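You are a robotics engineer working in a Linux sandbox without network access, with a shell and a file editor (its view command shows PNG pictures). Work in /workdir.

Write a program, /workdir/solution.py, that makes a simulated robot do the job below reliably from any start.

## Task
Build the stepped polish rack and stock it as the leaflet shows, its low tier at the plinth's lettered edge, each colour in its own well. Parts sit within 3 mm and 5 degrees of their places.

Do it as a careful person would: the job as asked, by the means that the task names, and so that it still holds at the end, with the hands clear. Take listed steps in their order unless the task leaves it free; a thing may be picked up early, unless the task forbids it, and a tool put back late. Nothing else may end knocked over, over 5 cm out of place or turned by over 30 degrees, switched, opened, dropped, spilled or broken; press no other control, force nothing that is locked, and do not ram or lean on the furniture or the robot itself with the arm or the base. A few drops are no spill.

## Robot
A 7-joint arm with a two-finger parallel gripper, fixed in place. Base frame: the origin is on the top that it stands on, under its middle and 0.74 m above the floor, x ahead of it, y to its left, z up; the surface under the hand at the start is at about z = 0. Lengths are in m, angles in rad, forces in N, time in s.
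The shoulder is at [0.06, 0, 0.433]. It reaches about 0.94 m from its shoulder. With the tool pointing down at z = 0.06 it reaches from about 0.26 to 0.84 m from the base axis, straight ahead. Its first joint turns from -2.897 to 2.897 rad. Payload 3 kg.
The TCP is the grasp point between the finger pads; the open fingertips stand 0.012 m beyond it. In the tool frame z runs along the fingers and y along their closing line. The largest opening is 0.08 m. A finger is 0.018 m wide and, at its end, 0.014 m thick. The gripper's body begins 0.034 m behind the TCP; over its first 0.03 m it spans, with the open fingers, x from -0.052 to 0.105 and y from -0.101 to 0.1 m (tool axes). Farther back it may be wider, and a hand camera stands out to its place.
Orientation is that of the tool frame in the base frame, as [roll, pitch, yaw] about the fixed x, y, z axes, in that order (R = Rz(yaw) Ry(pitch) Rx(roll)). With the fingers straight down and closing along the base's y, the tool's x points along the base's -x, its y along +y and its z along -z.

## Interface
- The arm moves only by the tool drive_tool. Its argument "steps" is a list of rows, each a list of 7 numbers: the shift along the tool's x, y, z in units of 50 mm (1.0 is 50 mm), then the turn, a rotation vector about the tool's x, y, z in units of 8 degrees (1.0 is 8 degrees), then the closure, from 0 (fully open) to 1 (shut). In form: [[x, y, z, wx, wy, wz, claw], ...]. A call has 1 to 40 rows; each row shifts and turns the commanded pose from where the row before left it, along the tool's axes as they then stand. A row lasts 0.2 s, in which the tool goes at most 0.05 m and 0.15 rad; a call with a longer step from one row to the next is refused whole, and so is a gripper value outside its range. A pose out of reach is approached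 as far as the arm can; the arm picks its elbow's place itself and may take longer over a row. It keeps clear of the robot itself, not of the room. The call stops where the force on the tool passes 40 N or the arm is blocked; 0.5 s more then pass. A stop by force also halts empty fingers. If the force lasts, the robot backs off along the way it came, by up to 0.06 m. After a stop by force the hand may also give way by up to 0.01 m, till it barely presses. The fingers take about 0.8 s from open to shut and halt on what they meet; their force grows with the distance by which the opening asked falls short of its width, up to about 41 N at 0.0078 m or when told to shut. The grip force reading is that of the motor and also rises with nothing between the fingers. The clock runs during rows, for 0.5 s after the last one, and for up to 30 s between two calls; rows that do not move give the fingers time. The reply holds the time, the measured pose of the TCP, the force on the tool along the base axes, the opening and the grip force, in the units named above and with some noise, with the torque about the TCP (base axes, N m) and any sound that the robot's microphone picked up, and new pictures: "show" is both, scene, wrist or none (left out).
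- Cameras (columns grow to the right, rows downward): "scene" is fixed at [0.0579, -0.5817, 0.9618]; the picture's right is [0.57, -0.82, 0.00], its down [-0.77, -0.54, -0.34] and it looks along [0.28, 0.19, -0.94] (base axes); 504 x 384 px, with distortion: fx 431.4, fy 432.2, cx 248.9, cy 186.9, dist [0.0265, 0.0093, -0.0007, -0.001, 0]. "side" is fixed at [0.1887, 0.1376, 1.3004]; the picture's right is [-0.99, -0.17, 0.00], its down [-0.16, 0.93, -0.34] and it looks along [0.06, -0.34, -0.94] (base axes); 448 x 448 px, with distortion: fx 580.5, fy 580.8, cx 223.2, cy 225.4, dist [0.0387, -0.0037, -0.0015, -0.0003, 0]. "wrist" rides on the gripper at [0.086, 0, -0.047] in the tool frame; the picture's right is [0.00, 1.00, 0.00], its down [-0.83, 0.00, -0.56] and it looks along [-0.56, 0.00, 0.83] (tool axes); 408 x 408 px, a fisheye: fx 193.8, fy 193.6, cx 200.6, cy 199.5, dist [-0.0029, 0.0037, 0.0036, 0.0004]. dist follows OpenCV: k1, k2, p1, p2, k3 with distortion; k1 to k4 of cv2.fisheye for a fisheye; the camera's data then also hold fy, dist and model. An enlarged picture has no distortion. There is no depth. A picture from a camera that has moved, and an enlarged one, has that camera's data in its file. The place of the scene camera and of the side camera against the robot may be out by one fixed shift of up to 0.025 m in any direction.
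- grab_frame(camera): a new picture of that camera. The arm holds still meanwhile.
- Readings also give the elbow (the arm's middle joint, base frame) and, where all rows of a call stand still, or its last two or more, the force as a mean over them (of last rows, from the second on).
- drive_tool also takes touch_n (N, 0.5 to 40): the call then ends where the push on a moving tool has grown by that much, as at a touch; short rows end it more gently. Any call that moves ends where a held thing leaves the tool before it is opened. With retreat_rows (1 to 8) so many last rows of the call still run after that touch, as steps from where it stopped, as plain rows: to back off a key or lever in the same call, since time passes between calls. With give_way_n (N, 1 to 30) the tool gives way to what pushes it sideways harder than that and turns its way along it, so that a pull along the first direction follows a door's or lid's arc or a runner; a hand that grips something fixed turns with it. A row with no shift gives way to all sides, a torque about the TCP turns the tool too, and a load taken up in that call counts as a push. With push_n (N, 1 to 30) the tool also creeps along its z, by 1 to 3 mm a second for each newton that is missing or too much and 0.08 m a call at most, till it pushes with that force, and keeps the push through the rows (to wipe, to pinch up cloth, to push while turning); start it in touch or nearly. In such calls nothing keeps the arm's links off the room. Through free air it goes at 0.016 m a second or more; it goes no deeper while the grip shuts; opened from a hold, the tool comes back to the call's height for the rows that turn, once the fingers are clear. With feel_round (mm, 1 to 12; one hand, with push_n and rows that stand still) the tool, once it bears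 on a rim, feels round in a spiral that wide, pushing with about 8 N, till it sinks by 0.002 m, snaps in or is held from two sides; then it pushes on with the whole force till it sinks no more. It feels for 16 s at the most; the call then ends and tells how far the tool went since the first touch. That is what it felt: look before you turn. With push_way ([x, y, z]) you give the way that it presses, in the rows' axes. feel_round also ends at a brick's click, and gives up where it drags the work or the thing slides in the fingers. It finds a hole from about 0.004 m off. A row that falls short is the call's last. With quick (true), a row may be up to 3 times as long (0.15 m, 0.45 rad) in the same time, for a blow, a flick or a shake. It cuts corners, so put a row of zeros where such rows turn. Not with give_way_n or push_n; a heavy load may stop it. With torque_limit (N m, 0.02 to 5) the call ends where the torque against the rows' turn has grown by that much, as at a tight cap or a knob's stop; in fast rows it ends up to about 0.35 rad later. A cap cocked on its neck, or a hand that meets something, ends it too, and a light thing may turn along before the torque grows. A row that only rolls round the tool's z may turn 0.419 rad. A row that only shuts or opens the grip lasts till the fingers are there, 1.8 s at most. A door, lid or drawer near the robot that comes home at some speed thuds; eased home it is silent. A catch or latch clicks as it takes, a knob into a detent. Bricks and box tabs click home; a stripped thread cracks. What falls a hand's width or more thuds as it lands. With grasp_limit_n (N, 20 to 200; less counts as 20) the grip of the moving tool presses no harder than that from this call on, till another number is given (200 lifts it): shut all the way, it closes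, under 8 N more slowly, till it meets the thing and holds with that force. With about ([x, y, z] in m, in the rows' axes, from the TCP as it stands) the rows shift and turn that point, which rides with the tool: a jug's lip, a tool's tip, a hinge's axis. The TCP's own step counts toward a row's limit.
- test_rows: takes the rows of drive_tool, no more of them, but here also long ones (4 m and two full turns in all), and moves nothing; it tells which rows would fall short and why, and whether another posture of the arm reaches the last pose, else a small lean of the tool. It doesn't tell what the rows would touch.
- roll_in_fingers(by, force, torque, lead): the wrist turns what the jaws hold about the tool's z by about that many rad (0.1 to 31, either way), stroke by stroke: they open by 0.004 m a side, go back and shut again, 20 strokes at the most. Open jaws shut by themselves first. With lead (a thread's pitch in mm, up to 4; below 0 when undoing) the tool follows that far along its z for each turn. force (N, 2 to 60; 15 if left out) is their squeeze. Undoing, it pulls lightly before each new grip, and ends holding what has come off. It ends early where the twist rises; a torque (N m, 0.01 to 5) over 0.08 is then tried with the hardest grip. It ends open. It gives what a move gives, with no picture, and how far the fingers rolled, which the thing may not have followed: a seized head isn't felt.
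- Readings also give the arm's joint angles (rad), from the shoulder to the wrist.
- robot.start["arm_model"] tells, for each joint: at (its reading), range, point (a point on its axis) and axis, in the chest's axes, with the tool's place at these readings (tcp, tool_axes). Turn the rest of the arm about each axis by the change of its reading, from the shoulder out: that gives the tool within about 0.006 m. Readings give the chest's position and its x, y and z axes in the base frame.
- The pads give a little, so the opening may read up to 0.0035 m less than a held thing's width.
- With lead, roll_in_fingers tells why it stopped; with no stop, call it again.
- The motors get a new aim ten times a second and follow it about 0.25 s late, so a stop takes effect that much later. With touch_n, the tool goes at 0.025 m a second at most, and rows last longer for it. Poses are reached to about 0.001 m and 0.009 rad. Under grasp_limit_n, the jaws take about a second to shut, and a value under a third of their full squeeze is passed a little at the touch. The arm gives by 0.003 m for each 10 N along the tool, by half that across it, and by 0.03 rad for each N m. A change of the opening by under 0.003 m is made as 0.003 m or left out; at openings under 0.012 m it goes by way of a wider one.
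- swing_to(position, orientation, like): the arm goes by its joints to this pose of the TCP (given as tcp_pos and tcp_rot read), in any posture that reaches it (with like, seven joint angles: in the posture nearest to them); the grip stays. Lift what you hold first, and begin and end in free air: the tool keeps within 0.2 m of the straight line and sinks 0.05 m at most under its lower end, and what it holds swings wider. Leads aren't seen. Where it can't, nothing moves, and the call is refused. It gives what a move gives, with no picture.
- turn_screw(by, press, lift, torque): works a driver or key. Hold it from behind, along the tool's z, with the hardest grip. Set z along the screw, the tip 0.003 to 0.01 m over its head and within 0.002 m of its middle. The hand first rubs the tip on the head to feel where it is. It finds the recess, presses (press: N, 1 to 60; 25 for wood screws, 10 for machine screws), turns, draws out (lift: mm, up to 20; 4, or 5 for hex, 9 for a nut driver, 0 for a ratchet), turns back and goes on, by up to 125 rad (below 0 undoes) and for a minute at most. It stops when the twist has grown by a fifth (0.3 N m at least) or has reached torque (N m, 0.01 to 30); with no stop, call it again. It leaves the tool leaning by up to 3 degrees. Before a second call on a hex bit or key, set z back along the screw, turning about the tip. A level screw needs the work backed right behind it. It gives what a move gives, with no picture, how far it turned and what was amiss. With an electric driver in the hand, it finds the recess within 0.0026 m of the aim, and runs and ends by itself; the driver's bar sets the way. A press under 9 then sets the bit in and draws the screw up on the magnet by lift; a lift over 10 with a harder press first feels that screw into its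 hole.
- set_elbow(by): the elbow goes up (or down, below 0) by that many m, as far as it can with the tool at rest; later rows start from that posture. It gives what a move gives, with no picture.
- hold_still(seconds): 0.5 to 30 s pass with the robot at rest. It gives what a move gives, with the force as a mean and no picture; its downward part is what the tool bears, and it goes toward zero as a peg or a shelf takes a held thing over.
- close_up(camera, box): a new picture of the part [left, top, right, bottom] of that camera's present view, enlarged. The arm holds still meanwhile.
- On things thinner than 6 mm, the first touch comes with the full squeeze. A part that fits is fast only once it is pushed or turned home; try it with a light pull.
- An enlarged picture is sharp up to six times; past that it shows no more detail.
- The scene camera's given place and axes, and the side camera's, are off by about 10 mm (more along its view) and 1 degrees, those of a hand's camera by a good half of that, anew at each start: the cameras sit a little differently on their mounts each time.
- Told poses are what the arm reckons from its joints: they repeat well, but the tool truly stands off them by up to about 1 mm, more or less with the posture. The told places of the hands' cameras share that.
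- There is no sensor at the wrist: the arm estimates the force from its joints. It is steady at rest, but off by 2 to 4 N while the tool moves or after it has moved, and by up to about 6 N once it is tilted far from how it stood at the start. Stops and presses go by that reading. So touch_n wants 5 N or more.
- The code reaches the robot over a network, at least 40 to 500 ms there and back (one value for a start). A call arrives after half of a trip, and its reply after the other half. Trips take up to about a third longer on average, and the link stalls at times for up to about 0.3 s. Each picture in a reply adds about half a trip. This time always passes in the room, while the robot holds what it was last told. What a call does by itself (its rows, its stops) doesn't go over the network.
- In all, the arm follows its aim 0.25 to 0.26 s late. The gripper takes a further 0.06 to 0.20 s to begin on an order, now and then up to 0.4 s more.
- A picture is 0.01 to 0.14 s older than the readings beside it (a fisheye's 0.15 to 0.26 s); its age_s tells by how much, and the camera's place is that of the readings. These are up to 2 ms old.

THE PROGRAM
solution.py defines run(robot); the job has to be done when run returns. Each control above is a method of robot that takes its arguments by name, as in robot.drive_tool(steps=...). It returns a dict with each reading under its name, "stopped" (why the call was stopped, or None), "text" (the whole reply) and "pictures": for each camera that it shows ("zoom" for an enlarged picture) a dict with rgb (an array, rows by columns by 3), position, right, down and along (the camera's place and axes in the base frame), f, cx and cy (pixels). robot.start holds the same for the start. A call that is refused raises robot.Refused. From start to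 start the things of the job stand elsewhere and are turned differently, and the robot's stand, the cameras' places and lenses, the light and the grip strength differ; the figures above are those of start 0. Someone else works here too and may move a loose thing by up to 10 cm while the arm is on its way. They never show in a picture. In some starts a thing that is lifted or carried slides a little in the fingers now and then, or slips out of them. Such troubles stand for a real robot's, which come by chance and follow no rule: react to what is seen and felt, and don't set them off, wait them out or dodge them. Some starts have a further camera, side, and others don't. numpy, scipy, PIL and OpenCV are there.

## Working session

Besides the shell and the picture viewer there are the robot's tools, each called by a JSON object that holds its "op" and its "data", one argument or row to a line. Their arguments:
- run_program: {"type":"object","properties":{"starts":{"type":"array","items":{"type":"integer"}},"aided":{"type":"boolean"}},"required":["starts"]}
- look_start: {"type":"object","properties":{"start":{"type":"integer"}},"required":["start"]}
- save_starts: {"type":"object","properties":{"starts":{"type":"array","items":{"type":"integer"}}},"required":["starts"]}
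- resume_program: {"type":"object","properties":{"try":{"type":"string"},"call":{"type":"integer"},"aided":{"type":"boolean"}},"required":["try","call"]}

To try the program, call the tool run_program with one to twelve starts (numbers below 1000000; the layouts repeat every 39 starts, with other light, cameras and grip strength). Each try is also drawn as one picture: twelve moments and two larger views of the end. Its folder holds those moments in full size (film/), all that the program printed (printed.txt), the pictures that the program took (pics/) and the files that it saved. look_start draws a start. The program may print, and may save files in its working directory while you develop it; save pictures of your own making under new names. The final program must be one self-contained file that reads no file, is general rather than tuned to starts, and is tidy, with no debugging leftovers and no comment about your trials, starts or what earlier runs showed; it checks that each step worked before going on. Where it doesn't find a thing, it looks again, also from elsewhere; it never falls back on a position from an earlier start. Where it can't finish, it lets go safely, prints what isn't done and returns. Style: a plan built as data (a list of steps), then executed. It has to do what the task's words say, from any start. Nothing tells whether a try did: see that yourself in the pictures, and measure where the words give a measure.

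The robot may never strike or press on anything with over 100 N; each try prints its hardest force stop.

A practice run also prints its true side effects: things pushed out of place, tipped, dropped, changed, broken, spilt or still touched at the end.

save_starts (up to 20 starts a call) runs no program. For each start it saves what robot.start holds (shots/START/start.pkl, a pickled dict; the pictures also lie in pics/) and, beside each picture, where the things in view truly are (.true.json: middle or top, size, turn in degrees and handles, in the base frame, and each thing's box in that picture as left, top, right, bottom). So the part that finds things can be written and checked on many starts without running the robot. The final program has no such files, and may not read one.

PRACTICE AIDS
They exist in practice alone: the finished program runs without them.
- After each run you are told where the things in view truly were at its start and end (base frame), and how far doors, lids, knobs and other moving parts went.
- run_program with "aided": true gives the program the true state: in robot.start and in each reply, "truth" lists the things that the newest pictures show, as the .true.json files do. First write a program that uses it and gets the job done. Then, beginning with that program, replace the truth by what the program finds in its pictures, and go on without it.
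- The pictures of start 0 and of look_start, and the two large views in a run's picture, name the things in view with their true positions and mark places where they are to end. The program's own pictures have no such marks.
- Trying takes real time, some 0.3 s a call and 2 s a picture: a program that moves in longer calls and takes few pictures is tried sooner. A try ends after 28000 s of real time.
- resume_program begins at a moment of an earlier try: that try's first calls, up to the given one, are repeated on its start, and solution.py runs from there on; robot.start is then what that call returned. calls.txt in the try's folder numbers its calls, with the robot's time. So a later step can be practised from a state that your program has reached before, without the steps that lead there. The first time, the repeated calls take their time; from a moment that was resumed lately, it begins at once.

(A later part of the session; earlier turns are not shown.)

{"op": "run_program", "data": {
  "starts": [39]
}}

```text
start 39: the program ran to its end; ended at 57 s after 60 calls; force stops 0; side effects: none; picture: runs/007_start39/film.png
truly, at the start (base frame, m): rack plinth middle [0.336, -0.321, 0.01], turned 80.0 degrees; stepped side middle [0.393, -0.045, 0.066], turned 178.0 degrees; stepped side middle [0.443, -0.047, 0.066], turned 178.0 degrees; rack tier middle [0.191, -0.036, 0.016], turned -92.0 degrees; guard rail middle [0.38, -0.58, 0.026], turned -90.0 degrees; gel polish middle [0.113, -0.644, 0.034], turned -50.0 degrees; gel polish middle [0.323, -0.646, 0.042], turned -90.0 degrees; gel polish middle [0.255, -0.515, 0.042], turned 93.0 degrees; rack tier middle [0.265, -0.039, 0.016], turned -92.0 degrees; guard rail middle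 [0.415, -0.58, 0.026], turned -90.0 degrees; gel polish middle [0.265, -0.646, 0.042], turned -90.0 degrees; gel polish middle [0.079, -0.515, 0.034], turned -29.0 degrees; gel polish middle [0.323, -0.58, 0.042], turned -90.0 degrees; rack tier middle [0.339, -0.043, 0.016], turned -92.0 degrees; guard rail middle [0.45, -0.58, 0.026], turned -90.0 degrees; gel polish middle [0.238, -0.573, 0.042], turned 47.0 degrees
truly, at the end (base frame, m): rack plinth middle [0.336, -0.321, 0.01], turned 80.0 degrees; stepped side middle [0.393, -0.045, 0.066], turned 178.0 degrees; stepped side middle [0.443, -0.047, 0.066], turned 178.0 degrees; rack tier middle [0.191, -0.036, 0.016], turned -92.0 degrees; guard rail middle [0.38, -0.58, 0.026], turned -90.0 degrees; gel polish middle [0.113, -0.644, 0.034], turned -50.0 degrees; gel polish middle [0.323, -0.646, 0.042], turned -90.0 degrees; gel polish middle [0.255, -0.515, 0.042], turned 93.0 degrees; rack tier middle [0.265, -0.039, 0.016], turned -92.0 degrees; guard rail middle [0.415, -0.58, 0.026], turned -90.0 degrees; gel polish middle [0.265, -0.646, 0.042], turned -90.0 degrees; gel polish middle [0.079, -0.515, 0.034], turned -29.0 degrees; gel polish middle [0.323, -0.58, 0.042], turned -90.0 degrees; rack tier middle [0.339, -0.043, 0.016], turned -92.0 degrees; guard rail middle [0.45, -0.58, 0.026], turned -90.0 degrees; gel polish middle [0.238, -0.573, 0.042], turned 47.0 degrees
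0.36 -0.87] None
  cam  [ 0.38 -0.05 -0.54  1.17 -0.5  -2.34]
swing 31.7 None [-0.91  0.17  0.04  2.51  0.04  0.68  1.22] [ 0.04  0.   -0.04 -0.    0.01 -0.   -0.01] [-0.09  0.15 -0.24 -0.41  0.98 -0.2 ]
  cam after swing [-0.12  0.04 -0.13 -0.63 -0.27 -1.55]
  hold [-0.02  0.12 -0.13 -1.21  0.59 -2.15] [-0.7, -0.1, -0.2]
  cam held [-0.06  0.17 -0.24 -0.86 -0.39 -2.11]
  hold [-0.02  0.12 -0.13 -1.21  0.59 -2.15] [-0.7, -0.1, -0.2]
  cam held [-0.06  0.17 -0.25 -0.87 -0.43 -2.1 ]
  drive zero 36.8 [-0.02  0.12 -0.13 -1.21  0.59 -2.15] [-0.8, -0.1, -0.2] [-0.87  0.17 -0.01  2.51  0.06  0.68  1.21] None
  cam zero [-0.06  0.17 -0.25 -0.87 -0.43 -2.1 ]
  drive zero 38.5 [-0.02  0.12 -0.13 -1.21  0.59 -2.15] [-0.8, -0.2, -0.2] [-0.87  0.17 -0.01  2.51  0.06  0.68  1.21] None
  cam zero [-0.06  0.17 -0.25 -0.87 -0.43 -2.1 ]
  drive down 40.3 [-0.02  0.37 -0.3  -1.41  0.98 -0.2 ] [0.1, 0.2, 1.4] [-0.9   0.43  0.04  2.53  0.05  0.4   1.21] None
  cam down [ 0.22 -0.23 -0.27 -0.8  -0.56 -2.01]
  cam held [ 0.23 -0.26 -0.37 -0.71 -0.54 -1.99]
  drive [0.0003, 0, 0, 0, 0, 0] 44.1 [-0.25  0.08 -0.34 -1.21  0.59 -2.15] [0.0, 0.2, 1.1] [-0.9   0.43  0.04  2.53  0.05  0.4   1.21] None
  cam  [-0.07 -0.26 -0.36 -0.69 -0.5  -1.98]
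  drive [0, 0.0003, 0, 0, 0, 0] 45.8 [-0.25 -0.22 -0.34 -1.21  0.59 -2.15] [0.1, 0.2, 1.1] [-0.9   0.43  0.04  2.53  0.05  0.4   1.21] None
  cam  [-0.12 -0.64 -0.35 -0.69 -0.5  -1.98]
  drive [0, 0, 0, 0, 0, 0.003] 47.4 [-0.26 -0.22 -0.34 -1.21  0.59 -5.15] [0.1, 0.2, 1.1] [-0.9   0.43  0.04  2.53  0.05  0.4   1.21] None
  cam  [-0.07 -0.56 -0.36 -0.69 -0.5  -4.98]
  drive [0, 0, 0, 0, 0, -0.003] 49.0 [-0.25 -0.22 -0.34 -1.21  0.59 -2.15] [0.1, 0.2, 1.1] [-0.9   0.43  0.04  2.53  0.05  0.4   1.21] None
  cam  [-0.07 -0.56 -0.37 -0.66 -0.52 -2.01]
  drive [0, 0, 0, 0, 0.003, 0] 50.7 [-0.25 -0.22 -0.34 -1.2  -2.41 -2.15] [0.1, 0.2, 1.1] [-0.9   0.43  0.04  2.53  0.05  0.4   1.21] None
  cam  [-0.12 -0.64 -0.35 -0.66 -3.52 -2.01]
  drive [-0.0003, -0.0003, 0, 0, 0, 0] 52.3 [ 0.05  0.08 -0.34 -1.2  -2.41 -2.15] [0.1, 0.2, 1.1] [-0.9   0.43  0.04  2.53  0.05  0.4   1.21] None
  cam  [ 0.18 -0.34 -0.35 -0.66 -3.52 -2.01]
  drive touch 54.6 [ 0.13 -0.07  0.22 -1.2  -2.41 -2.15] [0.6, 0.3, -0.1] [-0.9   0.48  0.03  2.53  0.06  0.35  1.2 ] None
  cam  [ 0.02 -0.06  0.2  -0.82 -3.52 -2.38]
  drive up 56.5 [ 0.38 -0.3  -0.41 -1.21  0.59 -2.15] [-0.4, 1.1, -1.2] [-0.88  0.17  0.    2.52  0.05  0.68  1.21] None
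  cam  [ 0.27 -0.35 -0.01 -0.95 -0.52 -2.27]
```

```bash
cd /workdir; cat $(ls -d runs/* | tail -1)/printed.txt | cut -c1-220
```

```text
swing 2.5 None [-0.86  0.12 -0.01  2.67  0.    0.36 -0.87] [-0.02 -0.    0.02  0.   -0.01  0.    0.01] [ 0.    0.3   0.3   0.59  2.   -1.59]
  cam after swing [ 0.42  0.45  0.02  0.8   0.28 -2.22]
  hold [ 0.2  -0.1   0.1   0.59 -0.   -1.59] [-0.9, 1.0, -0.1]
  cam held [ 0.5   0.35  0.    0.8   0.03 -2.22]
  hold [ 0.2  -0.1   0.1   0.59 -0.   -1.59] [-1.0, 0.9, -0.2]
  cam held [ 0.5   0.35 -0.    0.8  -0.   -2.22]
  drive zero 7.7 [ 0.3  -0.1   0.1   0.59 -0.   -1.59] [-1.0, 1.0, -0.2] [-0.89  0.12  0.02  2.67 -0.01  0.36 -0.87] None
  cam zero [ 0.51  0.36  0.    0.76  0.06 -2.25]
  drive zero 9.5 [ 0.3  -0.1   0.1   0.59 -0.   -1.59] [-1.0, 1.0, -0.2] [-0.89  0.12  0.02  2.67 -0.01  0.36 -0.87] None
  cam zero [ 0.51  0.35  0.    0.8   0.06 -2.22]
  drive down 11.4 [-0.5   0.1  -0.3   0.59  2.   -1.59] [0.5, 0.4, 1.2] [-0.87  0.45  0.    2.59 -0.01  0.1  -0.86] None
  cam down [-0.41  0.35 -0.43  0.8  -0.28 -2.22]
  cam held [-0.41  0.34 -0.43  0.76 -0.28 -2.1 ]
  drive [0.0003, 0, 0, 0, 0, 0] 15.3 [-0.5   0.2  -0.3   0.59 -0.   -1.59] [0.2, 0.3, 0.8] [-0.88  0.45  0.    2.6  -0.01  0.1  -0.86] None
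  cam  [-0.71  0.34 -0.43  0.76 -0.28 -2.1 ]
  drive [0, 0.0003, 0, 0, 0, 0] 17.0 [-0.5  -0.1  -0.3   0.59 -0.   -1.59] [0.1, 0.3, 0.8] [-0.88  0.45  0.    2.6  -0.01  0.1  -0.86] None
  cam  [-0.71  0.04 -0.43  0.76 -0.28 -2.1 ]
  drive [0, 0, 0, 0, 0, 0.003] 18.6 [-0.5  -0.1  -0.3   0.59 -0.   -4.59] [0.2, 0.3, 0.8] [-0.88  0.45  0.    2.6  -0.01  0.1  -0.86] None
  cam  [-0.71  0.04 -0.43  0.81 -0.28 -5.1 ]
  drive [0, 0, 0, 0, 0, -0.003] 20.3 [-0.5  -0.1  -0.3   0.59 -0.   -1.59] [0.1, 0.4, 0.8] [-0.88  0.45  0.    2.6  -0.01  0.1  -0.86] None
  cam  [-0.71  0.04 -0.43  0.81 -0.28 -2.1 ]
  drive [0, 0, 0, 0, 0.003, 0] 21.9 [-0.5  -0.1  -0.3   0.6  -3.   -1.59] [0.1, 0.4, 0.8] [-0.88  0.45  0.    2.6  -0.01  0.1  -0.86] None
  cam  [-0.71  0.04 -0.43  0.81 -3.28 -2.1 ]
  drive [-0.0003, -0.0003, 0, 0, 0, 0] 23.6 [-0.2   0.2  -0.3   0.6  -3.   -1.59] [0.1, 0.4, 0.8] [-0.88  0.45  0.    2.6  -0.01  0.1  -0.86] None
  cam  [-0.41  0.34 -0.43  0.81 -3.28 -2.1 ]
  drive touch 25.7 [-0.26  0.1  -0.    0.6  -3.   -1.59] [0.1, 1.0, 1.5] [-0.87  0.52  0.    2.57 -0.02  0.05 -0.86] None
  cam  [-0.16  0.15  0.09  0.58 -3.14 -2.07]
  drive up 27.5 [ 0.6  -0.1   0.1   0.59 -0.   -0.41] [-0.8, 0.1, -1.6] [-0.89  0.12  0.01  2.67 -0.    0.36 -0.87] None
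  cam  [ 0.38 -0.05 -0.54  1.17 -0.5  -2.34]
swing 31.7 None [-0.91  0.17  0.04  2.51  0.04  0.68  1.22] [ 0.04  0.   -0.04 -0.    0.01 -0.   -0.01] [-0.09  0.15 -0.24 -0.41  0.98 -0.2 ]
  cam after swing [-0.12  0.04 -0.13 -0.63 -0.27 -1.55]
  hold [-0.02  0.12 -0.13 -1.21  0.59 -2.15] [-0.7, -0.1, -0.2]
  cam held [-0.06  0.17 -0.24 -0.86 -0.39 -2.11]
  hold [-0.02  0.12 -0.13 -1.21  0.59 -2.15] [-0.7, -0.1, -0.2]
  cam held [-0.06  0.17 -0.25 -0.87 -0.43 -2.1 ]
  drive zero 36.8 [-0.02  0.12 -0.13 -1.21  0.59 -2.15] [-0.8, -0.1, -0.2] [-0.87  0.17 -0.01  2.51  0.06  0.68  1.21] None
  cam zero [-0.06  0.17 -0.25 -0.87 -0.43 -2.1 ]
  drive zero 38.5 [-0.02  0.12 -0.13 -1.21  0.59 -2.15] [-0.8, -0.2, -0.2] [-0.87  0.17 -0.01  2.51  0.06  0.68  1.21] None
  cam zero [-0.06  0.17 -0.25 -0.87 -0.43 -2.1 ]
  drive down 40.3 [-0.02  0.37 -0.3  -1.41  0.98 -0.2 ] [0.1, 0.2, 1.4] [-0.9   0.43  0.04  2.53  0.05  0.4   1.21] None
  cam down [ 0.22 -0.23 -0.27 -0.8  -0.56 -2.01]
  cam held [ 0.23 -0.26 -0.37 -0.71 -0.54 -1.99]
  drive [0.0003, 0, 0, 0, 0, 0] 44.1 [-0.25  0.08 -0.34 -1.21  0.59 -2.15] [0.0, 0.2, 1.1] [-0.9   0.43  0.04  2.53  0.05  0.4   1.21] None
  cam  [-0.07 -0.26 -0.36 -0.69 -0.5  -1.98]
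  drive [0, 0.0003, 0, 0, 0, 0] 45.8 [-0.25 -0.22 -0.34 -1.21  0.59 -2.15] [0.1, 0.2, 1.1] [-0.9   0.43  0.04  2.53  0.05  0.4   1.21] None
  cam  [-0.12 -0.64 -0.35 -0.69 -0.5  -1.98]
  drive [0, 0, 0, 0, 0, 0.003] 47.4 [-0.26 -0.22 -0.34 -1.21  0.59 -5.15] [0.1, 0.2, 1.1] [-0.9   0.43  0.04  2.53  0.05  0.4   1.21] None
  cam  [-0.07 -0.56 -0.36 -0.69 -0.5  -4.98]
  drive [0, 0, 0, 0, 0, -0.003] 49.0 [-0.25 -0.22 -0.34 -1.21  0.59 -2.15] [0.1, 0.2, 1.1] [-0.9   0.43  0.04  2.53  0.05  0.4   1.21] None
  cam  [-0.07 -0.56 -0.37 -0.66 -0.52 -2.01]
  drive [0, 0, 0, 0, 0.003, 0] 50.7 [-0.25 -0.22 -0.34 -1.2  -2.41 -2.15] [0.1, 0.2, 1.1] [-0.9   0.43  0.04  2.53  0.05  0.4   1.21] None
  cam  [-0.12 -0.64 -0.35 -0.66 -3.52 -2.01]
  drive [-0.0003, -0.0003, 0, 0, 0, 0] 52.3 [ 0.05  0.08 -0.34 -1.2  -2.41 -2.15] [0.1, 0.2, 1.1] [-0.9   0.43  0.04  2.53  0.05  0.4   1.21] None
  cam  [ 0.18 -0.34 -0.35 -0.66 -3.52 -2.01]
  drive touch 54.6 [ 0.13 -0.07  0.22 -1.2  -2.41 -2.15] [0.6, 0.3, -0.1] [-0.9   0.48  0.03  2.53  0.06  0.35  1.2 ] None
  cam  [ 0.02 -0.06  0.2  -0.82 -3.52 -2.38]
  drive up 56.5 [ 0.38 -0.3  -0.41 -1.21  0.59 -2.15] [-0.4, 1.1, -1.2] [-0.88  0.17  0.    2.52  0.05  0.68  1.21] None
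  cam  [ 0.27 -0.35 -0.01 -0.95 -0.52 -2.27]
```

```bash
cd /workdir && ls -la . src dev runs && cat src/a_geometry.py src/b_shapes.py
```

```text
.:
total 44
drwxr-xr-x  9 agent agent 4096 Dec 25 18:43 .
drwxr-xr-x 22 root  root  4096 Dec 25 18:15 ..
drwxr-xr-x  3 agent agent 4096 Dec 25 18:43 dev
drwxr-xr-x  2 agent agent 4096 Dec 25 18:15 pics
drwxr-xr-x  7 agent agent 4096 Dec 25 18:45 runs
drwxr-xr-x 42 agent agent 4096 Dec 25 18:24 shots
-rw-r--r--  1 agent agent 1786 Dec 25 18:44 solution.py
drwxr-xr-x  2 agent agent 4096 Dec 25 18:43 src
drwxr-xr-x  3 agent agent 4096 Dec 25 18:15 start0
drwxr-xr-x  2 agent agent 4096 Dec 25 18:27 view

dev:
total 80
drwxr-xr-x 3 agent agent  4096 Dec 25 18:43 .
drwxr-xr-x 9 agent agent  4096 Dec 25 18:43 ..
drwxr-xr-x 2 agent agent  4096 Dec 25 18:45 __pycache__
-rw-r--r-- 1 agent agent 25546 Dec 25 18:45 _sol.py
-rw-r--r-- 1 agent agent   364 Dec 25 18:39 build.py
-rw-r--r-- 1 agent agent  3720 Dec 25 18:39 dims.py
-rw-r--r-- 1 agent agent  3862 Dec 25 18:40 dims2.py
-rw-r--r-- 1 agent agent   611 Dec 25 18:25 mont.py
-rw-r--r-- 1 agent agent   719 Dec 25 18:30 t1.py
-rw-r--r-- 1 agent agent  1081 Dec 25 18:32 t2.py
-rw-r--r-- 1 agent agent  1480 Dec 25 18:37 t3.py
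-rw-r--r-- 1 agent agent  1161 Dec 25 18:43 t4.py
-rw-r--r-- 1 agent agent  2761 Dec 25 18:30 util.py
-rw-r--r-- 1 agent agent  1802 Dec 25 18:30 x0.py

runs:
total 28
drwxr-xr-x 7 agent agent 4096 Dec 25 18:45 .
drwxr-xr-x 9 agent agent 4096 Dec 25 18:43 ..
drwxr-xr-x 4 agent agent 4096 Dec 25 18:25 003_start0
drwxr-xr-x 4 agent agent 4096 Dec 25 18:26 004_start0
drwxr-xr-x 4 agent agent 4096 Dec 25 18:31 005_start0
drwxr-xr-x 4 agent agent 4096 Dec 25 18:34 006_start0
drwxr-xr-x 4 agent agent 4096 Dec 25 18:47 007_start39

src:
total 40
drwxr-xr-x 2 agent agent  4096 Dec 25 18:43 .
drwxr-xr-x 9 agent agent  4096 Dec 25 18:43 ..
-rw-r--r-- 1 agent agent  1817 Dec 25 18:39 a_geometry.py
-rw-r--r-- 1 agent agent  3025 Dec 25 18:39 b_shapes.py
-rw-r--r-- 1 agent agent 11797 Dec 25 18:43 c_vision.py
-rw-r--r-- 1 agent agent  8907 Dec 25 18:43 e_arm.py
import itertools
import math
from dataclasses import dataclass, field

import cv2
import numpy as np
from scipy import ndimage
from scipy.spatial.transform import Rotation

MM = 0.001
DEG = math.pi / 180
EX, EY, EZ = np.eye(3)


# ---------------------------------------------------------------- rigid poses

def shift(x=0.0, y=0.0, z=0.0):
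    pose = np.eye(4)
    pose[:3, 3] = x, y, z
    return pose


def turn(rotvec):
    pose = np.eye(4)
    pose[:3, :3] = cv2.Rodrigues(np.asarray(rotvec, float))[0]
    return pose


def level(x, y, z, yaw):
    return shift(x, y, z) @ turn(EZ * yaw)


def inverse(pose):
    out = np.eye(4)
    out[:3, :3] = pose[:3, :3].T
    out[:3, 3] = -pose[:3, :3].T @ pose[:3, 3]
    return out


def carry(pose, points):
    return np.asarray(points, float) @ pose[:3, :3].T + pose[:3, 3]


def nudge(six):
    """The small motion made of a shift and a rotation vector."""
    return shift(*six[:3]) @ turn(six[3:])


def offset(pose, other):
    """Shift and rotation vector that lead from pose to other, in the axes of pose."""
    step = inverse(pose) @ other
    return np.r_[step[:3, 3], Rotation.from_matrix(step[:3, :3]).as_rotvec()]


def gap(pose, other):
    six = offset(pose, other)
    return np.linalg.norm(six[:3]), np.linalg.norm(six[3:])


def yaw_of(pose):
    return math.atan2(pose[1, 0], pose[0, 0])


def unit(vectors):
    return vectors / (np.linalg.norm(vectors, axis=-1, keepdims=True) + 1e-12)


def dot(a, b):
    return np.sum(a * b, axis=-1)


def heading(angle):
    return np.array([math.cos(angle), math.sin(angle), 0.0])


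def wrap(angle):
    return (angle + math.pi) % (2 * math.pi) - math.pi


def box(x, y, z):
    """A box given by its three ranges, as its low and its high corner."""
    return np.sort(np.array([x, y, z], float).T, axis=0)


# ---------------------------------------------------------------- the parts

class Shape:
    """A part's solid boxes and the edges by which it is recognised, in its own axes."""

    def __init__(self, name):
        self.name = name
        self.solids = []
        self.samples = np.zeros((0, 16))

    def _add(self, points, tangents, outward=0.0, bright=0.0, radius=0.0, weight=1.0, rounded=0.0, tinted=0.0):
        rows = np.zeros((len(points), 16))
        rows[:, 0:3], rows[:, 3:6], rows[:, 6:9], rows[:, 9:12] = points, tangents, outward, bright
        rows[:, 12:] = radius, weight, rounded, tinted
        self.samples = np.vstack([self.samples, rows])

    def line(self, start, end, spacing=2.5 * MM, **kind):
        start, end = np.array(start, float), np.array(end, float)
        count = max(2, round(np.linalg.norm(end - start) / spacing))
        shares = (np.arange(count)[:, None] + 0.5) / count
        self._add(start + shares * (end - start), unit(end - start), **kind)

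    def rectangle(self, x, y, z, brighter=0.0, spacing=2.5 * MM, weight=1.0):
        """A level rectangle that is brighter inside (1), outside (-1) or either (0)."""
        for side, sign in ((0, 1), (1, -1)):
            self.line((x[0], y[side], z), (x[1], y[side], z), spacing, bright=EY * sign * brighter, weight=weight)
            self.line((x[side], y[0], z), (x[side], y[1], z), spacing, bright=EX * sign * brighter, weight=weight)

    def ring(self, centre, radius, count, brighter=0.0, **kind):
        angles = (np.arange(count) + 0.5) * 2 * math.pi / count
        spokes = np.c_[np.cos(angles), np.sin(angles), np.zeros(count)]
        self._add(np.array(centre) + radius * spokes, np.cross(EZ, spokes), bright=-brighter * spokes, **kind)

    def tube(self, start, end, radius, spacing=2.5 * MM, **kind):
        """The two outlines of a cylinder."""
        for flank in (1.0, -1.0):
            self.line(start, end, spacing, radius=radius, rounded=flank, **kind)

    def bevel(self, start, end, face, other, radius, **kind):
        """An eased edge between two faces with these normals."""
        corner = np.array(face, float) + other
        self.line(start - radius * corner, end - radius * corner, outward=unit(corner), radius=radius, **kind)

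    def edges(self, eye):
        """Points, tangents, brighter sides, weights and tint flags of the edges as seen from eye."""
        rows = self.samples
        centres, tangents, outward = rows[:, 0:3], rows[:, 3:6], rows[:, 6:9]
        radius, weight, flank = rows[:, 12:13], rows[:, 13], rows[:, 14:15]
        sideways = unit(np.cross(tangents, centres - eye))
        facing = dot(sideways, outward)[:, None]
        crease = (flank == 0) & (radius > 0) & (np.abs(facing) < math.sqrt(0.5))
        normal = np.where(crease, outward, sideways * np.where(flank == 0, np.sign(facing), flank))
        weight = np.where(crease[:, 0], 0.15 * weight, weight)
        return centres + radius * normal, tangents, rows[:, 9:12], weight, rows[:, 15] > 0
```

```bash
cd /workdir && cat src/c_vision.py src/e_arm.py
```

```text
# ---------------------------------------------------------------- pictures

MOUNT = shift(0.0858, 0, -0.0474) @ np.array(
    [[0, -0.8271, -0.5620, 0], [1, 0, 0, 0], [0, -0.5620, 0.8271, 0], [0, 0, 0, 1]])


def hand_outline(opening):
    """Boxes in the tool's axes that hide things from the hand camera."""
    boxes = [box((-0.04, 0.0185), (-0.11, 0.11), (-0.1, -0.034))]
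    for sign in (1, -1):
        inner = opening / 2 - 0.002
        boxes.append(box((-0.011, 0.011), (sign * inner, sign * (inner + 0.018)), (-0.012, 0.014)))
        boxes.append(box((-0.012, 0.012), (sign * (inner + 0.002), sign * (inner + 0.024)), (-0.022, -0.006)))
        boxes.append(box((-0.013, 0.013), (sign * (inner + 0.002), sign * (inner + 0.03)), (-0.05, -0.016)))
    return boxes


def hidden(points, eye, boxes, slack=0.0):
    """Which points lie behind any of the boxes, as seen from eye."""
    if not len(boxes) or not len(points):
        return np.zeros(len(points), bool)
    boxes = np.array(boxes)
    way = points - eye
    way = np.where(np.abs(way) < 1e-9, 1e-9, way)[:, None]
    low, high = (boxes[:, 0] + slack - eye) / way, (boxes[:, 1] - slack - eye) / way
    enter, leave = np.minimum(low, high).max(2), np.maximum(low, high).min(2)
    return ((enter < leave) & (enter < 1) & (leave > 0)).any(1)


class View:
    """One picture of the hand camera; mount is the shared correction of that camera's told pose."""

    def __init__(self, picture, opening, mount):
        axes = np.array([picture["right"], picture["down"], picture["along"]], float).T
        left, _, right = np.linalg.svd(axes)
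        self.told = shift(*picture["position"])
        self.told[:3, :3] = left @ right
        self.tool = self.told @ inverse(MOUNT)
        self.mount = mount
        self.sag = np.eye(4)
        self.rgb = np.asarray(picture["rgb"])
        self.image = self.rgb.astype(np.float32)
        self.size = np.array(self.rgb.shape[1::-1])
        self.focal = np.array([picture["f"], picture.get("fy", picture["f"])], float)
        self.centre = np.array([picture["cx"], picture["cy"]], float) - 0.5
        self.bend = np.array(picture["dist"], float) if picture.get("model") == "fisheye" else None
        self.hand = hand_outline(opening)

    @property
    def pose(self):
        return self.told @ self.sag @ self.mount.pose

    def _spread(self, angle):
        return 1 + np.polyval(np.r_[self.bend[::-1], 0], angle ** 2)

    def pixels(self, points):
        local = carry(inverse(self.pose), points)
        if self.bend is None:
            flat = local[..., :2] / np.maximum(local[..., 2:], 1e-6)
        else:
            across = np.linalg.norm(local[..., :2], axis=-1, keepdims=True) + 1e-12
            angle = np.arctan2(across, local[..., 2:])
            flat = local[..., :2] / across * angle * self._spread(np.minimum(angle, 1.3))
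        return flat * self.focal + self.centre

    def rays(self, pixels):
        """Unit directions in the camera's axes."""
        flat = (np.asarray(pixels, float) - self.centre) / self.focal
        if self.bend is None:
            return unit(np.concatenate([flat, np.ones_like(flat[..., :1])], -1))
        spread = np.linalg.norm(flat, axis=-1, keepdims=True) + 1e-12
        angle = spread
        for _ in range(5):
            angle = spread / self._spread(angle)
        return np.concatenate([flat / spread * np.sin(angle), np.cos(angle)], -1)

    def framed(self, pixels, border=3):
        inside = ((pixels > border) & (pixels < self.size - 1 - border)).all(-1)
        if self.bend is not None:
            inside &= np.linalg.norm(pixels - self.centre, axis=-1) < 0.515 * self.size[0] - border
        return inside

    def sees(self, points, bodies=()):
        """Which points are in the picture and hidden neither by the hand nor by the bodies."""
        seen = self.framed(self.pixels(points))
        eye = self.pose[:3, 3]
        screens = [(self.tool, self.hand, 0.0)] + [(b.pose, b.shape.solids, 0.5 * MM) for b in bodies]
        for pose, boxes, slack in screens:
            back = inverse(pose)
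            seen[seen] = ~hidden(carry(back, points[seen]), carry(back, eye), boxes, slack)
        return seen

    def colours(self, pixels):
        flat = pixels.reshape(-1, 2).astype(np.float32)
        padded = np.resize(flat, (-(-len(flat) // 512), 512, 2))
        found = cv2.remap(self.image, padded, None, cv2.INTER_LINEAR, borderMode=cv2.BORDER_REPLICATE)
        return found.reshape(-1, 3)[:len(flat)].reshape(*pixels.shape[:-1], 3)


# ---------------------------------------------------------------- fitting edges

@dataclass(eq=False)
class Body:
    shape: Shape
    pose: np.ndarray
    support: float = 0.0
    evidence: float = 0.0

    @property
    def place(self):
        return self.pose[:3, 3]


@dataclass(eq=False)
class Freedom:
    """Bodies that move as one about a frame, and how far (six deviations in its axes) they may."""
    bodies: list
    frame: np.ndarray
    spread: np.ndarray
    moved: np.ndarray = field(default_factory=lambda: np.zeros(6))


def trace(view, body, scene, reach):
    """Looks for the body's edges within reach (m) of where they should be in the view."""
    eye = view.pose[:3, 3]
    points, tangents, bright, weight, tinted = body.shape.edges(carry(inverse(body.pose), eye))
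    points, tangents, bright = carry(body.pose, points), tangents @ body.pose[:3, :3].T, bright @ body.pose[:3, :3].T
    sight = unit(points - eye)
    keep = view.sees(points, scene) & (np.abs(dot(sight, tangents)) < 0.985)
    if keep.sum() < 3:
        return None
    points, tangents, bright, weight, tinted, sight = (a[keep] for a in (points, tangents, bright, weight, tinted, sight))
    at = view.pixels(points)
    along = unit(view.pixels(points + 0.1 * MM * tangents) - at)
    across = along[:, ::-1] * (1, -1)
    scale = np.abs(dot(view.pixels(points + 0.1 * MM * unit(np.cross(sight, tangents))) - at, across)) / (0.1 * MM)
    polarity = np.sign(dot(view.pixels(points + 0.1 * MM * bright) - at, across))
    window = np.clip(reach * scale, 1.5, 30)
    steps = np.arange(-math.ceil(window.max()) - 4, math.ceil(window.max()) + 4.1, 0.5)
    spots = at[:, None] + steps[:, None] * across[:, None]
    stride = np.clip(0.5 * MM * scale, 0.6, 2.5)[:, None, None] * along[:, None]
    profile = sum(view.colours(spots + k * stride) for k in (-1, 0, 1)) / 3
    slope = 2 * ndimage.gaussian_filter1d(profile, 1.8, axis=1, order=1, mode="nearest")
    middle = np.abs(steps) <= 3
    slope /= profile[:, middle].mean((1, 2))[:, None, None] + 15
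    tint = np.linalg.norm(slope - slope.mean(2, keepdims=True), axis=2)
    light = slope.mean(2) * polarity[:, None]
    strength = np.where(polarity[:, None] != 0, light, np.hypot(slope.mean(2), 1.5 * tint))
    strength = np.where(tinted[:, None], np.hypot(0.25 * slope.mean(2), 2 * tint), strength)
    peaks = (strength >= np.roll(strength, 1, 1)) & (strength > np.roll(strength, -1, 1))
    peaks &= (np.abs(steps) <= window[:, None]) & view.framed(spots, 1)
    merit = peaks * np.maximum(strength, 0) ** 0.7 * np.exp(-0.7 * (steps / window[:, None]) ** 2)
    rows, best = np.arange(len(points)), np.clip(merit.argmax(1), 1, len(steps) - 2)
    before, top, after = (strength[rows, best + k] for k in (-1, 0, 1))
    found = steps[best] + 0.25 * (before - after) / np.minimum(before - 2 * top + after, -1e-9)
    clear = np.clip((top - 0.012) / 0.05, 0, 1) * (merit.max(1) > 0)
    found = np.where(clear > 0, found, 0.0)
    planes = unit(np.cross(view.rays(at + found[:, None] * across) @ view.pose[:3, :3].T, tangents))
    return dict(points=points, planes=planes, miss=dot(planes, points - eye), scale=scale,
                weight=weight, clear=clear, at=at, found=at + found[:, None] * across, keep=keep)


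def _lever(edges, frame):
    """How the misses change as the points make a small motion in the axes of frame."""
    moment = np.cross(edges["points"] - frame[:3, 3], edges["planes"])
    return np.c_[edges["planes"] @ frame[:3, :3], moment @ frame[:3, :3]]


def fit(freedoms, views, scene=(), reaches=(4, 2.5, 1.5, 1, 0.7), mount=None):
    """Moves the bodies till their edges lie on those in the views; with mount, calibrates the camera too."""
    moving = [b for f in freedoms for b in f.bodies]
    scene = moving + [b for b in scene if b not in moving]
    stations = []
    if mount is not None:
        for view in views:
            if not any(gap(view.told, group[0].told)[0] < MM for group in stations):
                stations.append([v for v in views if gap(view.told, v.told)[0] < MM])
    size = 6 * (len(freedoms) + (len(stations) + 1 if mount is not None else 0))
    for reach in np.array(reaches) * MM:
        traced = [(i, b, v, trace(v, b, scene, reach)) for i, f in enumerate(freedoms) for b in f.bodies for v in views]
        traced = [t for t in traced if t[3] is not None]
        if not traced:
            break
        levers = []
        for i, _, view, edges in traced:
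            lever = np.zeros((len(edges["miss"]), size))
            lever[:, 6 * i:6 * i + 6] = _lever(edges, freedoms[i].frame)
            if mount is not None:
                k = len(freedoms) + next(k for k, group in enumerate(stations) if view in group)
                lever[:, 6 * k:6 * k + 6] = lever[:, -6:] = -_lever(edges, view.pose)
            levers.append(lever)
        lever = np.vstack(levers)
        miss, scale, weight, clear = (np.concatenate([t[3][key] for t in traced]) for key in ("miss", "scale", "weight", "clear"))
        noise = np.hypot(0.3 / scale, 0.06 * MM)
        spread, moved = [f.spread for f in freedoms], [f.moved for f in freedoms]
        if mount is not None:
            spread += [STATION_SPREAD] * len(stations) + [MOUNT_SPREAD]
            moved += [offset(np.eye(4), group[0].sag) for group in stations] + [offset(np.eye(4), mount.pose)]
        stiffness, moved = np.concatenate(spread) ** -2.0, np.concatenate(moved)
        step = np.zeros(size)
        for tolerance in (0.7, 0.45, 0.3, 0.2, 0.2):
            width = np.maximum(tolerance * reach, 1.5 * noise)
            trust = 0.15 * weight * clear / noise ** 2 / (1 + ((miss + lever @ step) / width) ** 2) ** 2
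            weighted = lever.T * trust
            step = -np.linalg.solve(weighted @ lever + np.diag(stiffness), weighted @ miss + stiffness * moved)
        steps = step.reshape(-1, 6)
        for freedom, six in zip(freedoms, steps):
            motion = freedom.frame @ nudge(six) @ inverse(freedom.frame)
            freedom.frame, freedom.moved = motion @ freedom.frame, freedom.moved + six
            for body in freedom.bodies:
                body.pose = motion @ body.pose
        if mount is not None:
            mount.pose = mount.pose @ nudge(steps[-1])
            for group, six in zip(stations, steps[len(freedoms):]):
                for view in group:
                    view.sag = view.sag @ nudge(six)
    for body in moving:
        judge(body, views, scene)


def judge(body, views, scene):
    """Notes on the body how many edge samples should show, and the share of them that do."""
    hits = total = 0.0
    for view in views:
        edges = trace(view, body, scene, 1.5 * MM)
        if edges is not None:
            close = np.abs(edges["miss"]) < np.maximum(0.5 * MM, 0.7 / edges["scale"])
            hits += np.sum(edges["weight"] * close * (edges["clear"] > 0.15))
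            total += np.sum(edges["weight"])
    body.support, body.evidence = hits / (total + 3), total


def spread(shifts, turns):
    """Six deviations from shifts in mm and turns in degrees."""
    return np.r_[np.broadcast_to(shifts, 3) * MM, np.broadcast_to(turns, 3) * DEG]


STATION_SPREAD = spread(0.4, 0.06)
MOUNT_SPREAD = spread(5, 0.7)


# ---------------------------------------------------------------- the arm's geometry

SHOULDER = np.array([0.06, 0.0, 0.433])
UPPER_ARM = np.array([0.0825, 0.0, 0.316])
FOREARM = np.array([-0.0825, 0.0, 0.384])
WRIST_TO_TCP = np.array([-0.088, 0.0, 0.207])
JOINT_RANGE = np.array([[-2.862, 2.862], [-1.728, 1.728], [-2.862, 2.862], [0.105, 3.037],
                        [-2.862, 2.862], [-0.576, 3.124], [-3.648, 2.077]])
HEADROOM, HEADROOM_FROM = 0.68, 0.34

# Balls that cover the links: the joint they follow, their place from the shoulder, elbow or wrist, their radius.
LINK_BALLS = [(1, 0, 0.055, 0, 0.07), (1, 0, -0.055, 0, 0.07), (1, 0, 0, 0.1, 0.07), (2, 0, 0, 0.19, 0.065),
              (2, 0.04, 0.02, 0.26, 0.07), (3, 0, 0.05, 0, 0.065), (3, 0, -0.05, 0, 0.065), (3, -0.06, 0, 0.07, 0.07),
              (3, -0.0825, 0, 0.14, 0.06), (4, 0, 0.05, -0.17, 0.055), (4, 0, 0.08, -0.09, 0.045), (4, 0, 0.065, 0, 0.06),
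              (5, 0, -0.01, 0, 0.056), (5, -0.088, 0, -0.03, 0.055), (5, -0.088, 0, 0.03, 0.052), (5, -0.088, 0, 0.075, 0.047),
              (6, -0.045, -0.045, 0.082, 0.034)]
WRIST_BALLS = slice(9, None)
BASE_BALLS = np.array([[0.06, 0, 0.15, 0.075], [0.06, 0, 0.22, 0.065], [0.06, 0, 0.29, 0.065], [0.06, 0, 0.36, 0.075],
                       [0.06, 0, 0.433, 0.1], [-0.02, 0, 0.14, 0.08]])


def spin(axis, angles):
    """Rotation matrices about y (1) or z (2) for an array of angles."""
    a, b = (2, 0) if axis == 1 else (0, 1)
    out = np.zeros(np.shape(angles) + (3, 3))
    out[..., axis, axis] = 1
    out[..., a, a] = out[..., b, b] = np.cos(angles)
    out[..., b, a] = np.sin(angles)
    out[..., a, b] = -out[..., b, a]
    return out


def forward(joints):
    """For rows of joint angles: the tool's poses and the link balls (x, y, z, radius)."""
    joints = np.atleast_2d(joints)
    axes = list(itertools.accumulate((spin(2 - k % 2, joints[:, k]) for k in range(7)), np.matmul))
    elbow = SHOULDER + axes[2] @ UPPER_ARM
    wrist = elbow + axes[3] @ FOREARM
    origins = [SHOULDER] * 3 + [elbow, wrist, wrist, wrist + axes[5] @ (WRIST_TO_TCP * EX)]
    balls = np.zeros((len(joints), len(LINK_BALLS), 4))
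    for k, (joint, *place, radius) in enumerate(LINK_BALLS):
        balls[:, k, :3], balls[:, k, 3] = origins[joint] + axes[joint] @ place, radius
    poses = np.tile(np.eye(4), (len(joints), 1, 1))
    poses[:, :3, :3], poses[:, :3, 3] = axes[6], wrist + axes[5] @ WRIST_TO_TCP
    return poses, balls


def postures(pose):
    """All the joint angles, finely sampled, that put the tool at the pose."""
    q7 = np.arange(*JOINT_RANGE[6], 0.008)
    hand = pose[:3, :3] @ spin(2, -q7)
    span = pose[:3, 3] - hand @ WRIST_TO_TCP - SHOULDER
    upper, lower = np.linalg.norm(UPPER_ARM), np.linalg.norm(FOREARM)
    crook = math.atan2(UPPER_ARM[0], UPPER_ARM[2]) - math.atan2(FOREARM[0], FOREARM[2])
    found = []
    with np.errstate(invalid="ignore"):
        q4 = crook + np.arccos((dot(span, span) - upper ** 2 - lower ** 2) / (2 * upper * lower))
        in_forearm = spin(1, -q4) @ UPPER_ARM + FOREARM
        in_hand = np.einsum("nij,ni->nj", hand, span)
        opening = np.arccos(in_forearm[:, 2] / np.hypot(in_hand[:, 0], in_hand[:, 2]))
        for sign in (1, -1):
            q6 = wrap(sign * opening - np.arctan2(in_hand[:, 0], in_hand[:, 2]))
            rolled = np.einsum("nij,nj->ni", spin(1, q6), in_hand) * np.sign(in_forearm[:, :1])
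            q5 = np.arctan2(-rolled[:, 1], rolled[:, 0])
            arm = hand @ spin(1, -q6) @ spin(2, -q5) @ spin(1, -q4)
            for flip in (1, -1):
                found.append(np.c_[np.arctan2(flip * arm[:, 1, 2], flip * arm[:, 0, 2]), flip * np.arccos(arm[:, 2, 2]),
                                   np.arctan2(flip * arm[:, 2, 1], -flip * arm[:, 2, 0]), q4, q5, q6, q7])
    found = np.vstack(found)
    return found[((found > JOINT_RANGE[:, 0] + 0.02) & (found < JOINT_RANGE[:, 1] - 0.02)).all(1)]


def strain(joints):
    """How awkward postures are: twisted upper arm or forearm, joints near their stops."""
    room = np.minimum(joints - JOINT_RANGE[:, 0], JOINT_RANGE[:, 1] - joints)
    near_stops = np.maximum(0, 1 - room / np.array([0.4, 0.4, 0.4, 0.12, 0.4, 0.4, 0.3])) ** 2
    swivel = np.sin(joints[..., 1]) * np.sin(joints[..., 2])
    return 3 * near_stops.sum(-1) + 0.5 * joints[..., 2] ** 2 + 4 * swivel ** 2 + 0.15 * joints[..., 4] ** 2


def follow(joints, poses):
    """The postures that the arm passes through as its tool follows the poses, or None."""
    passed = []
    for pose in poses:
        options = postures(pose)
        if not len(options):
            return None
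        travel = np.linalg.norm(options - joints, axis=1)
        if travel.min() > 0.7:
            return None
        joints = options[travel.argmin()]
        passed.append(joints)
    return np.array(passed)


def between(start, end, length=0.03, angle=0.15):
    """Poses at even steps along the straight way from start (left out) to end."""
    six = offset(start, end)
    count = max(1, math.ceil(np.linalg.norm(six[:3]) / length), math.ceil(np.linalg.norm(six[3:]) / angle))
    return [start @ nudge(six * (k + 1) / count) for k in range(count)]


def aim(place, azimuth, pitch=0.0, roll=0.0):
    """The tool pointing down with its camera towards azimuth; pitch above zero lifts the camera's side."""
    return level(*place, azimuth) @ turn(EX * math.pi) @ turn(EY * pitch) @ turn(EX * roll)


# ---------------------------------------------------------------- clearance

class Solids:
    """Boxes, each with its own pose."""

    def __init__(self, groups):
        frames = [pose @ shift(*b.mean(0)) for pose, boxes in groups for b in boxes]
        self.frames = np.array(frames).reshape(-1, 4, 4)
        self.halves = np.array([(b[1] - b[0]) / 2 for _, boxes in groups for b in boxes]).reshape(-1, 3)

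    def gap_to_balls(self, balls):
        """For each row of balls, the least gap to any box."""
        local = np.einsum("mij,nkmi->nkmj", self.frames[:, :3, :3], balls[:, :, None, :3] - self.frames[:, :3, 3])
        beyond = np.abs(local) - self.halves
        gaps = np.linalg.norm(np.maximum(beyond, 0), axis=3) + np.minimum(beyond.max(3), 0)
        return (gaps - balls[:, :, None, 3]).min((1, 2), initial=1.0)

    def gap_to(self, others, pose, ample=0.05):
        """The least gap, by separating axes and at most ample, to other boxes carried by pose."""
        theirs = pose @ others.frames
        apart = theirs[None, :, :3, 3] - self.frames[:, None, :3, 3]
        beyond = np.abs(np.einsum("mij,mni->mnj", self.frames[:, :3, :3], apart)) - self.halves[:, None]
        mine, other = np.nonzero(beyond.max(2) - np.linalg.norm(others.halves, axis=1) < ample)
        a, b = self.frames[mine, :3, :3].transpose(0, 2, 1), theirs[other, :3, :3].transpose(0, 2, 1)
        axes = unit(np.concatenate([a, b, np.cross(a[:, :, None], b[:, None]).reshape(-1, 9, 3)], 1))
        extent = (np.abs(axes @ a.transpose(0, 2, 1)) @ self.halves[mine, :, None]
                  + np.abs(axes @ b.transpose(0, 2, 1)) @ others.halves[other, :, None])[..., 0]
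        gaps = np.where(dot(axes, axes) > 0.5, np.abs(dot(axes, apart[mine, other, None])) - extent, -1.0)
        return gaps.max(1).min(initial=ample)


PALM = [box((-0.024, 0.024), (-0.102, 0.102), (-0.064, -0.034)), box((-0.034, 0.034), (-0.104, 0.104), (-0.1, -0.058)),
        box((0.066, 0.106), (-0.018, 0.018), (-0.068, -0.034)), box((0.02, 0.09), (-0.012, 0.012), (-0.095, -0.055))]
STAND = [box((-0.2, 0.165), (-0.145, 0.215), (0.06, 0.102)), box((-0.13, 0.13), (-0.11, 0.15), (0, 0.07)),
         box((-0.195, -0.105), (0.115, 0.205), (0.1, 1.5))]
TABLE = [box((-1.5, 1.5), (-1.5, 1.5), (-0.2, 0))]


def fingers(opening):
    return [box((-half, half), (sign * opening / 2, sign * (opening / 2 + thick)), along) for sign in (1, -1)
            for half, thick, along in ((0.009, 0.0145, (-0.006, 0.012)), (0.01, 0.02, (-0.018, -0.006)), (0.011, 0.027, (-0.034, -0.018)))]


def arm_gap(joints, surroundings):
    """For rows of joint angles, the least gap of the links to the surroundings, the headroom and the arm's base."""
    poses, balls = forward(joints)
    out = np.linalg.norm(balls[..., :2] - SHOULDER[:2], axis=2) + balls[..., 3]
    overhead = np.maximum(HEADROOM - balls[..., 2] - balls[..., 3], HEADROOM_FROM - out).min(1)
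    wrist = balls[:, WRIST_BALLS, None]
    to_base = (np.linalg.norm(wrist[..., :3] - BASE_BALLS[:, :3], axis=3) - wrist[..., 3] - BASE_BALLS[:, 3]).min((1, 2))
    base = np.concatenate([np.einsum("nij,nki->nkj", poses[:, :3, :3], BASE_BALLS[:, :3] - poses[:, None, :3, 3]),
                           np.broadcast_to(BASE_BALLS[:, 3:], (len(poses), len(BASE_BALLS), 1))], 2)
    palm_to_base = Solids([(np.eye(4), PALM)]).gap_to_balls(base)
    return np.minimum.reduce([surroundings.gap_to_balls(balls), overhead, to_base, palm_to_base])
```

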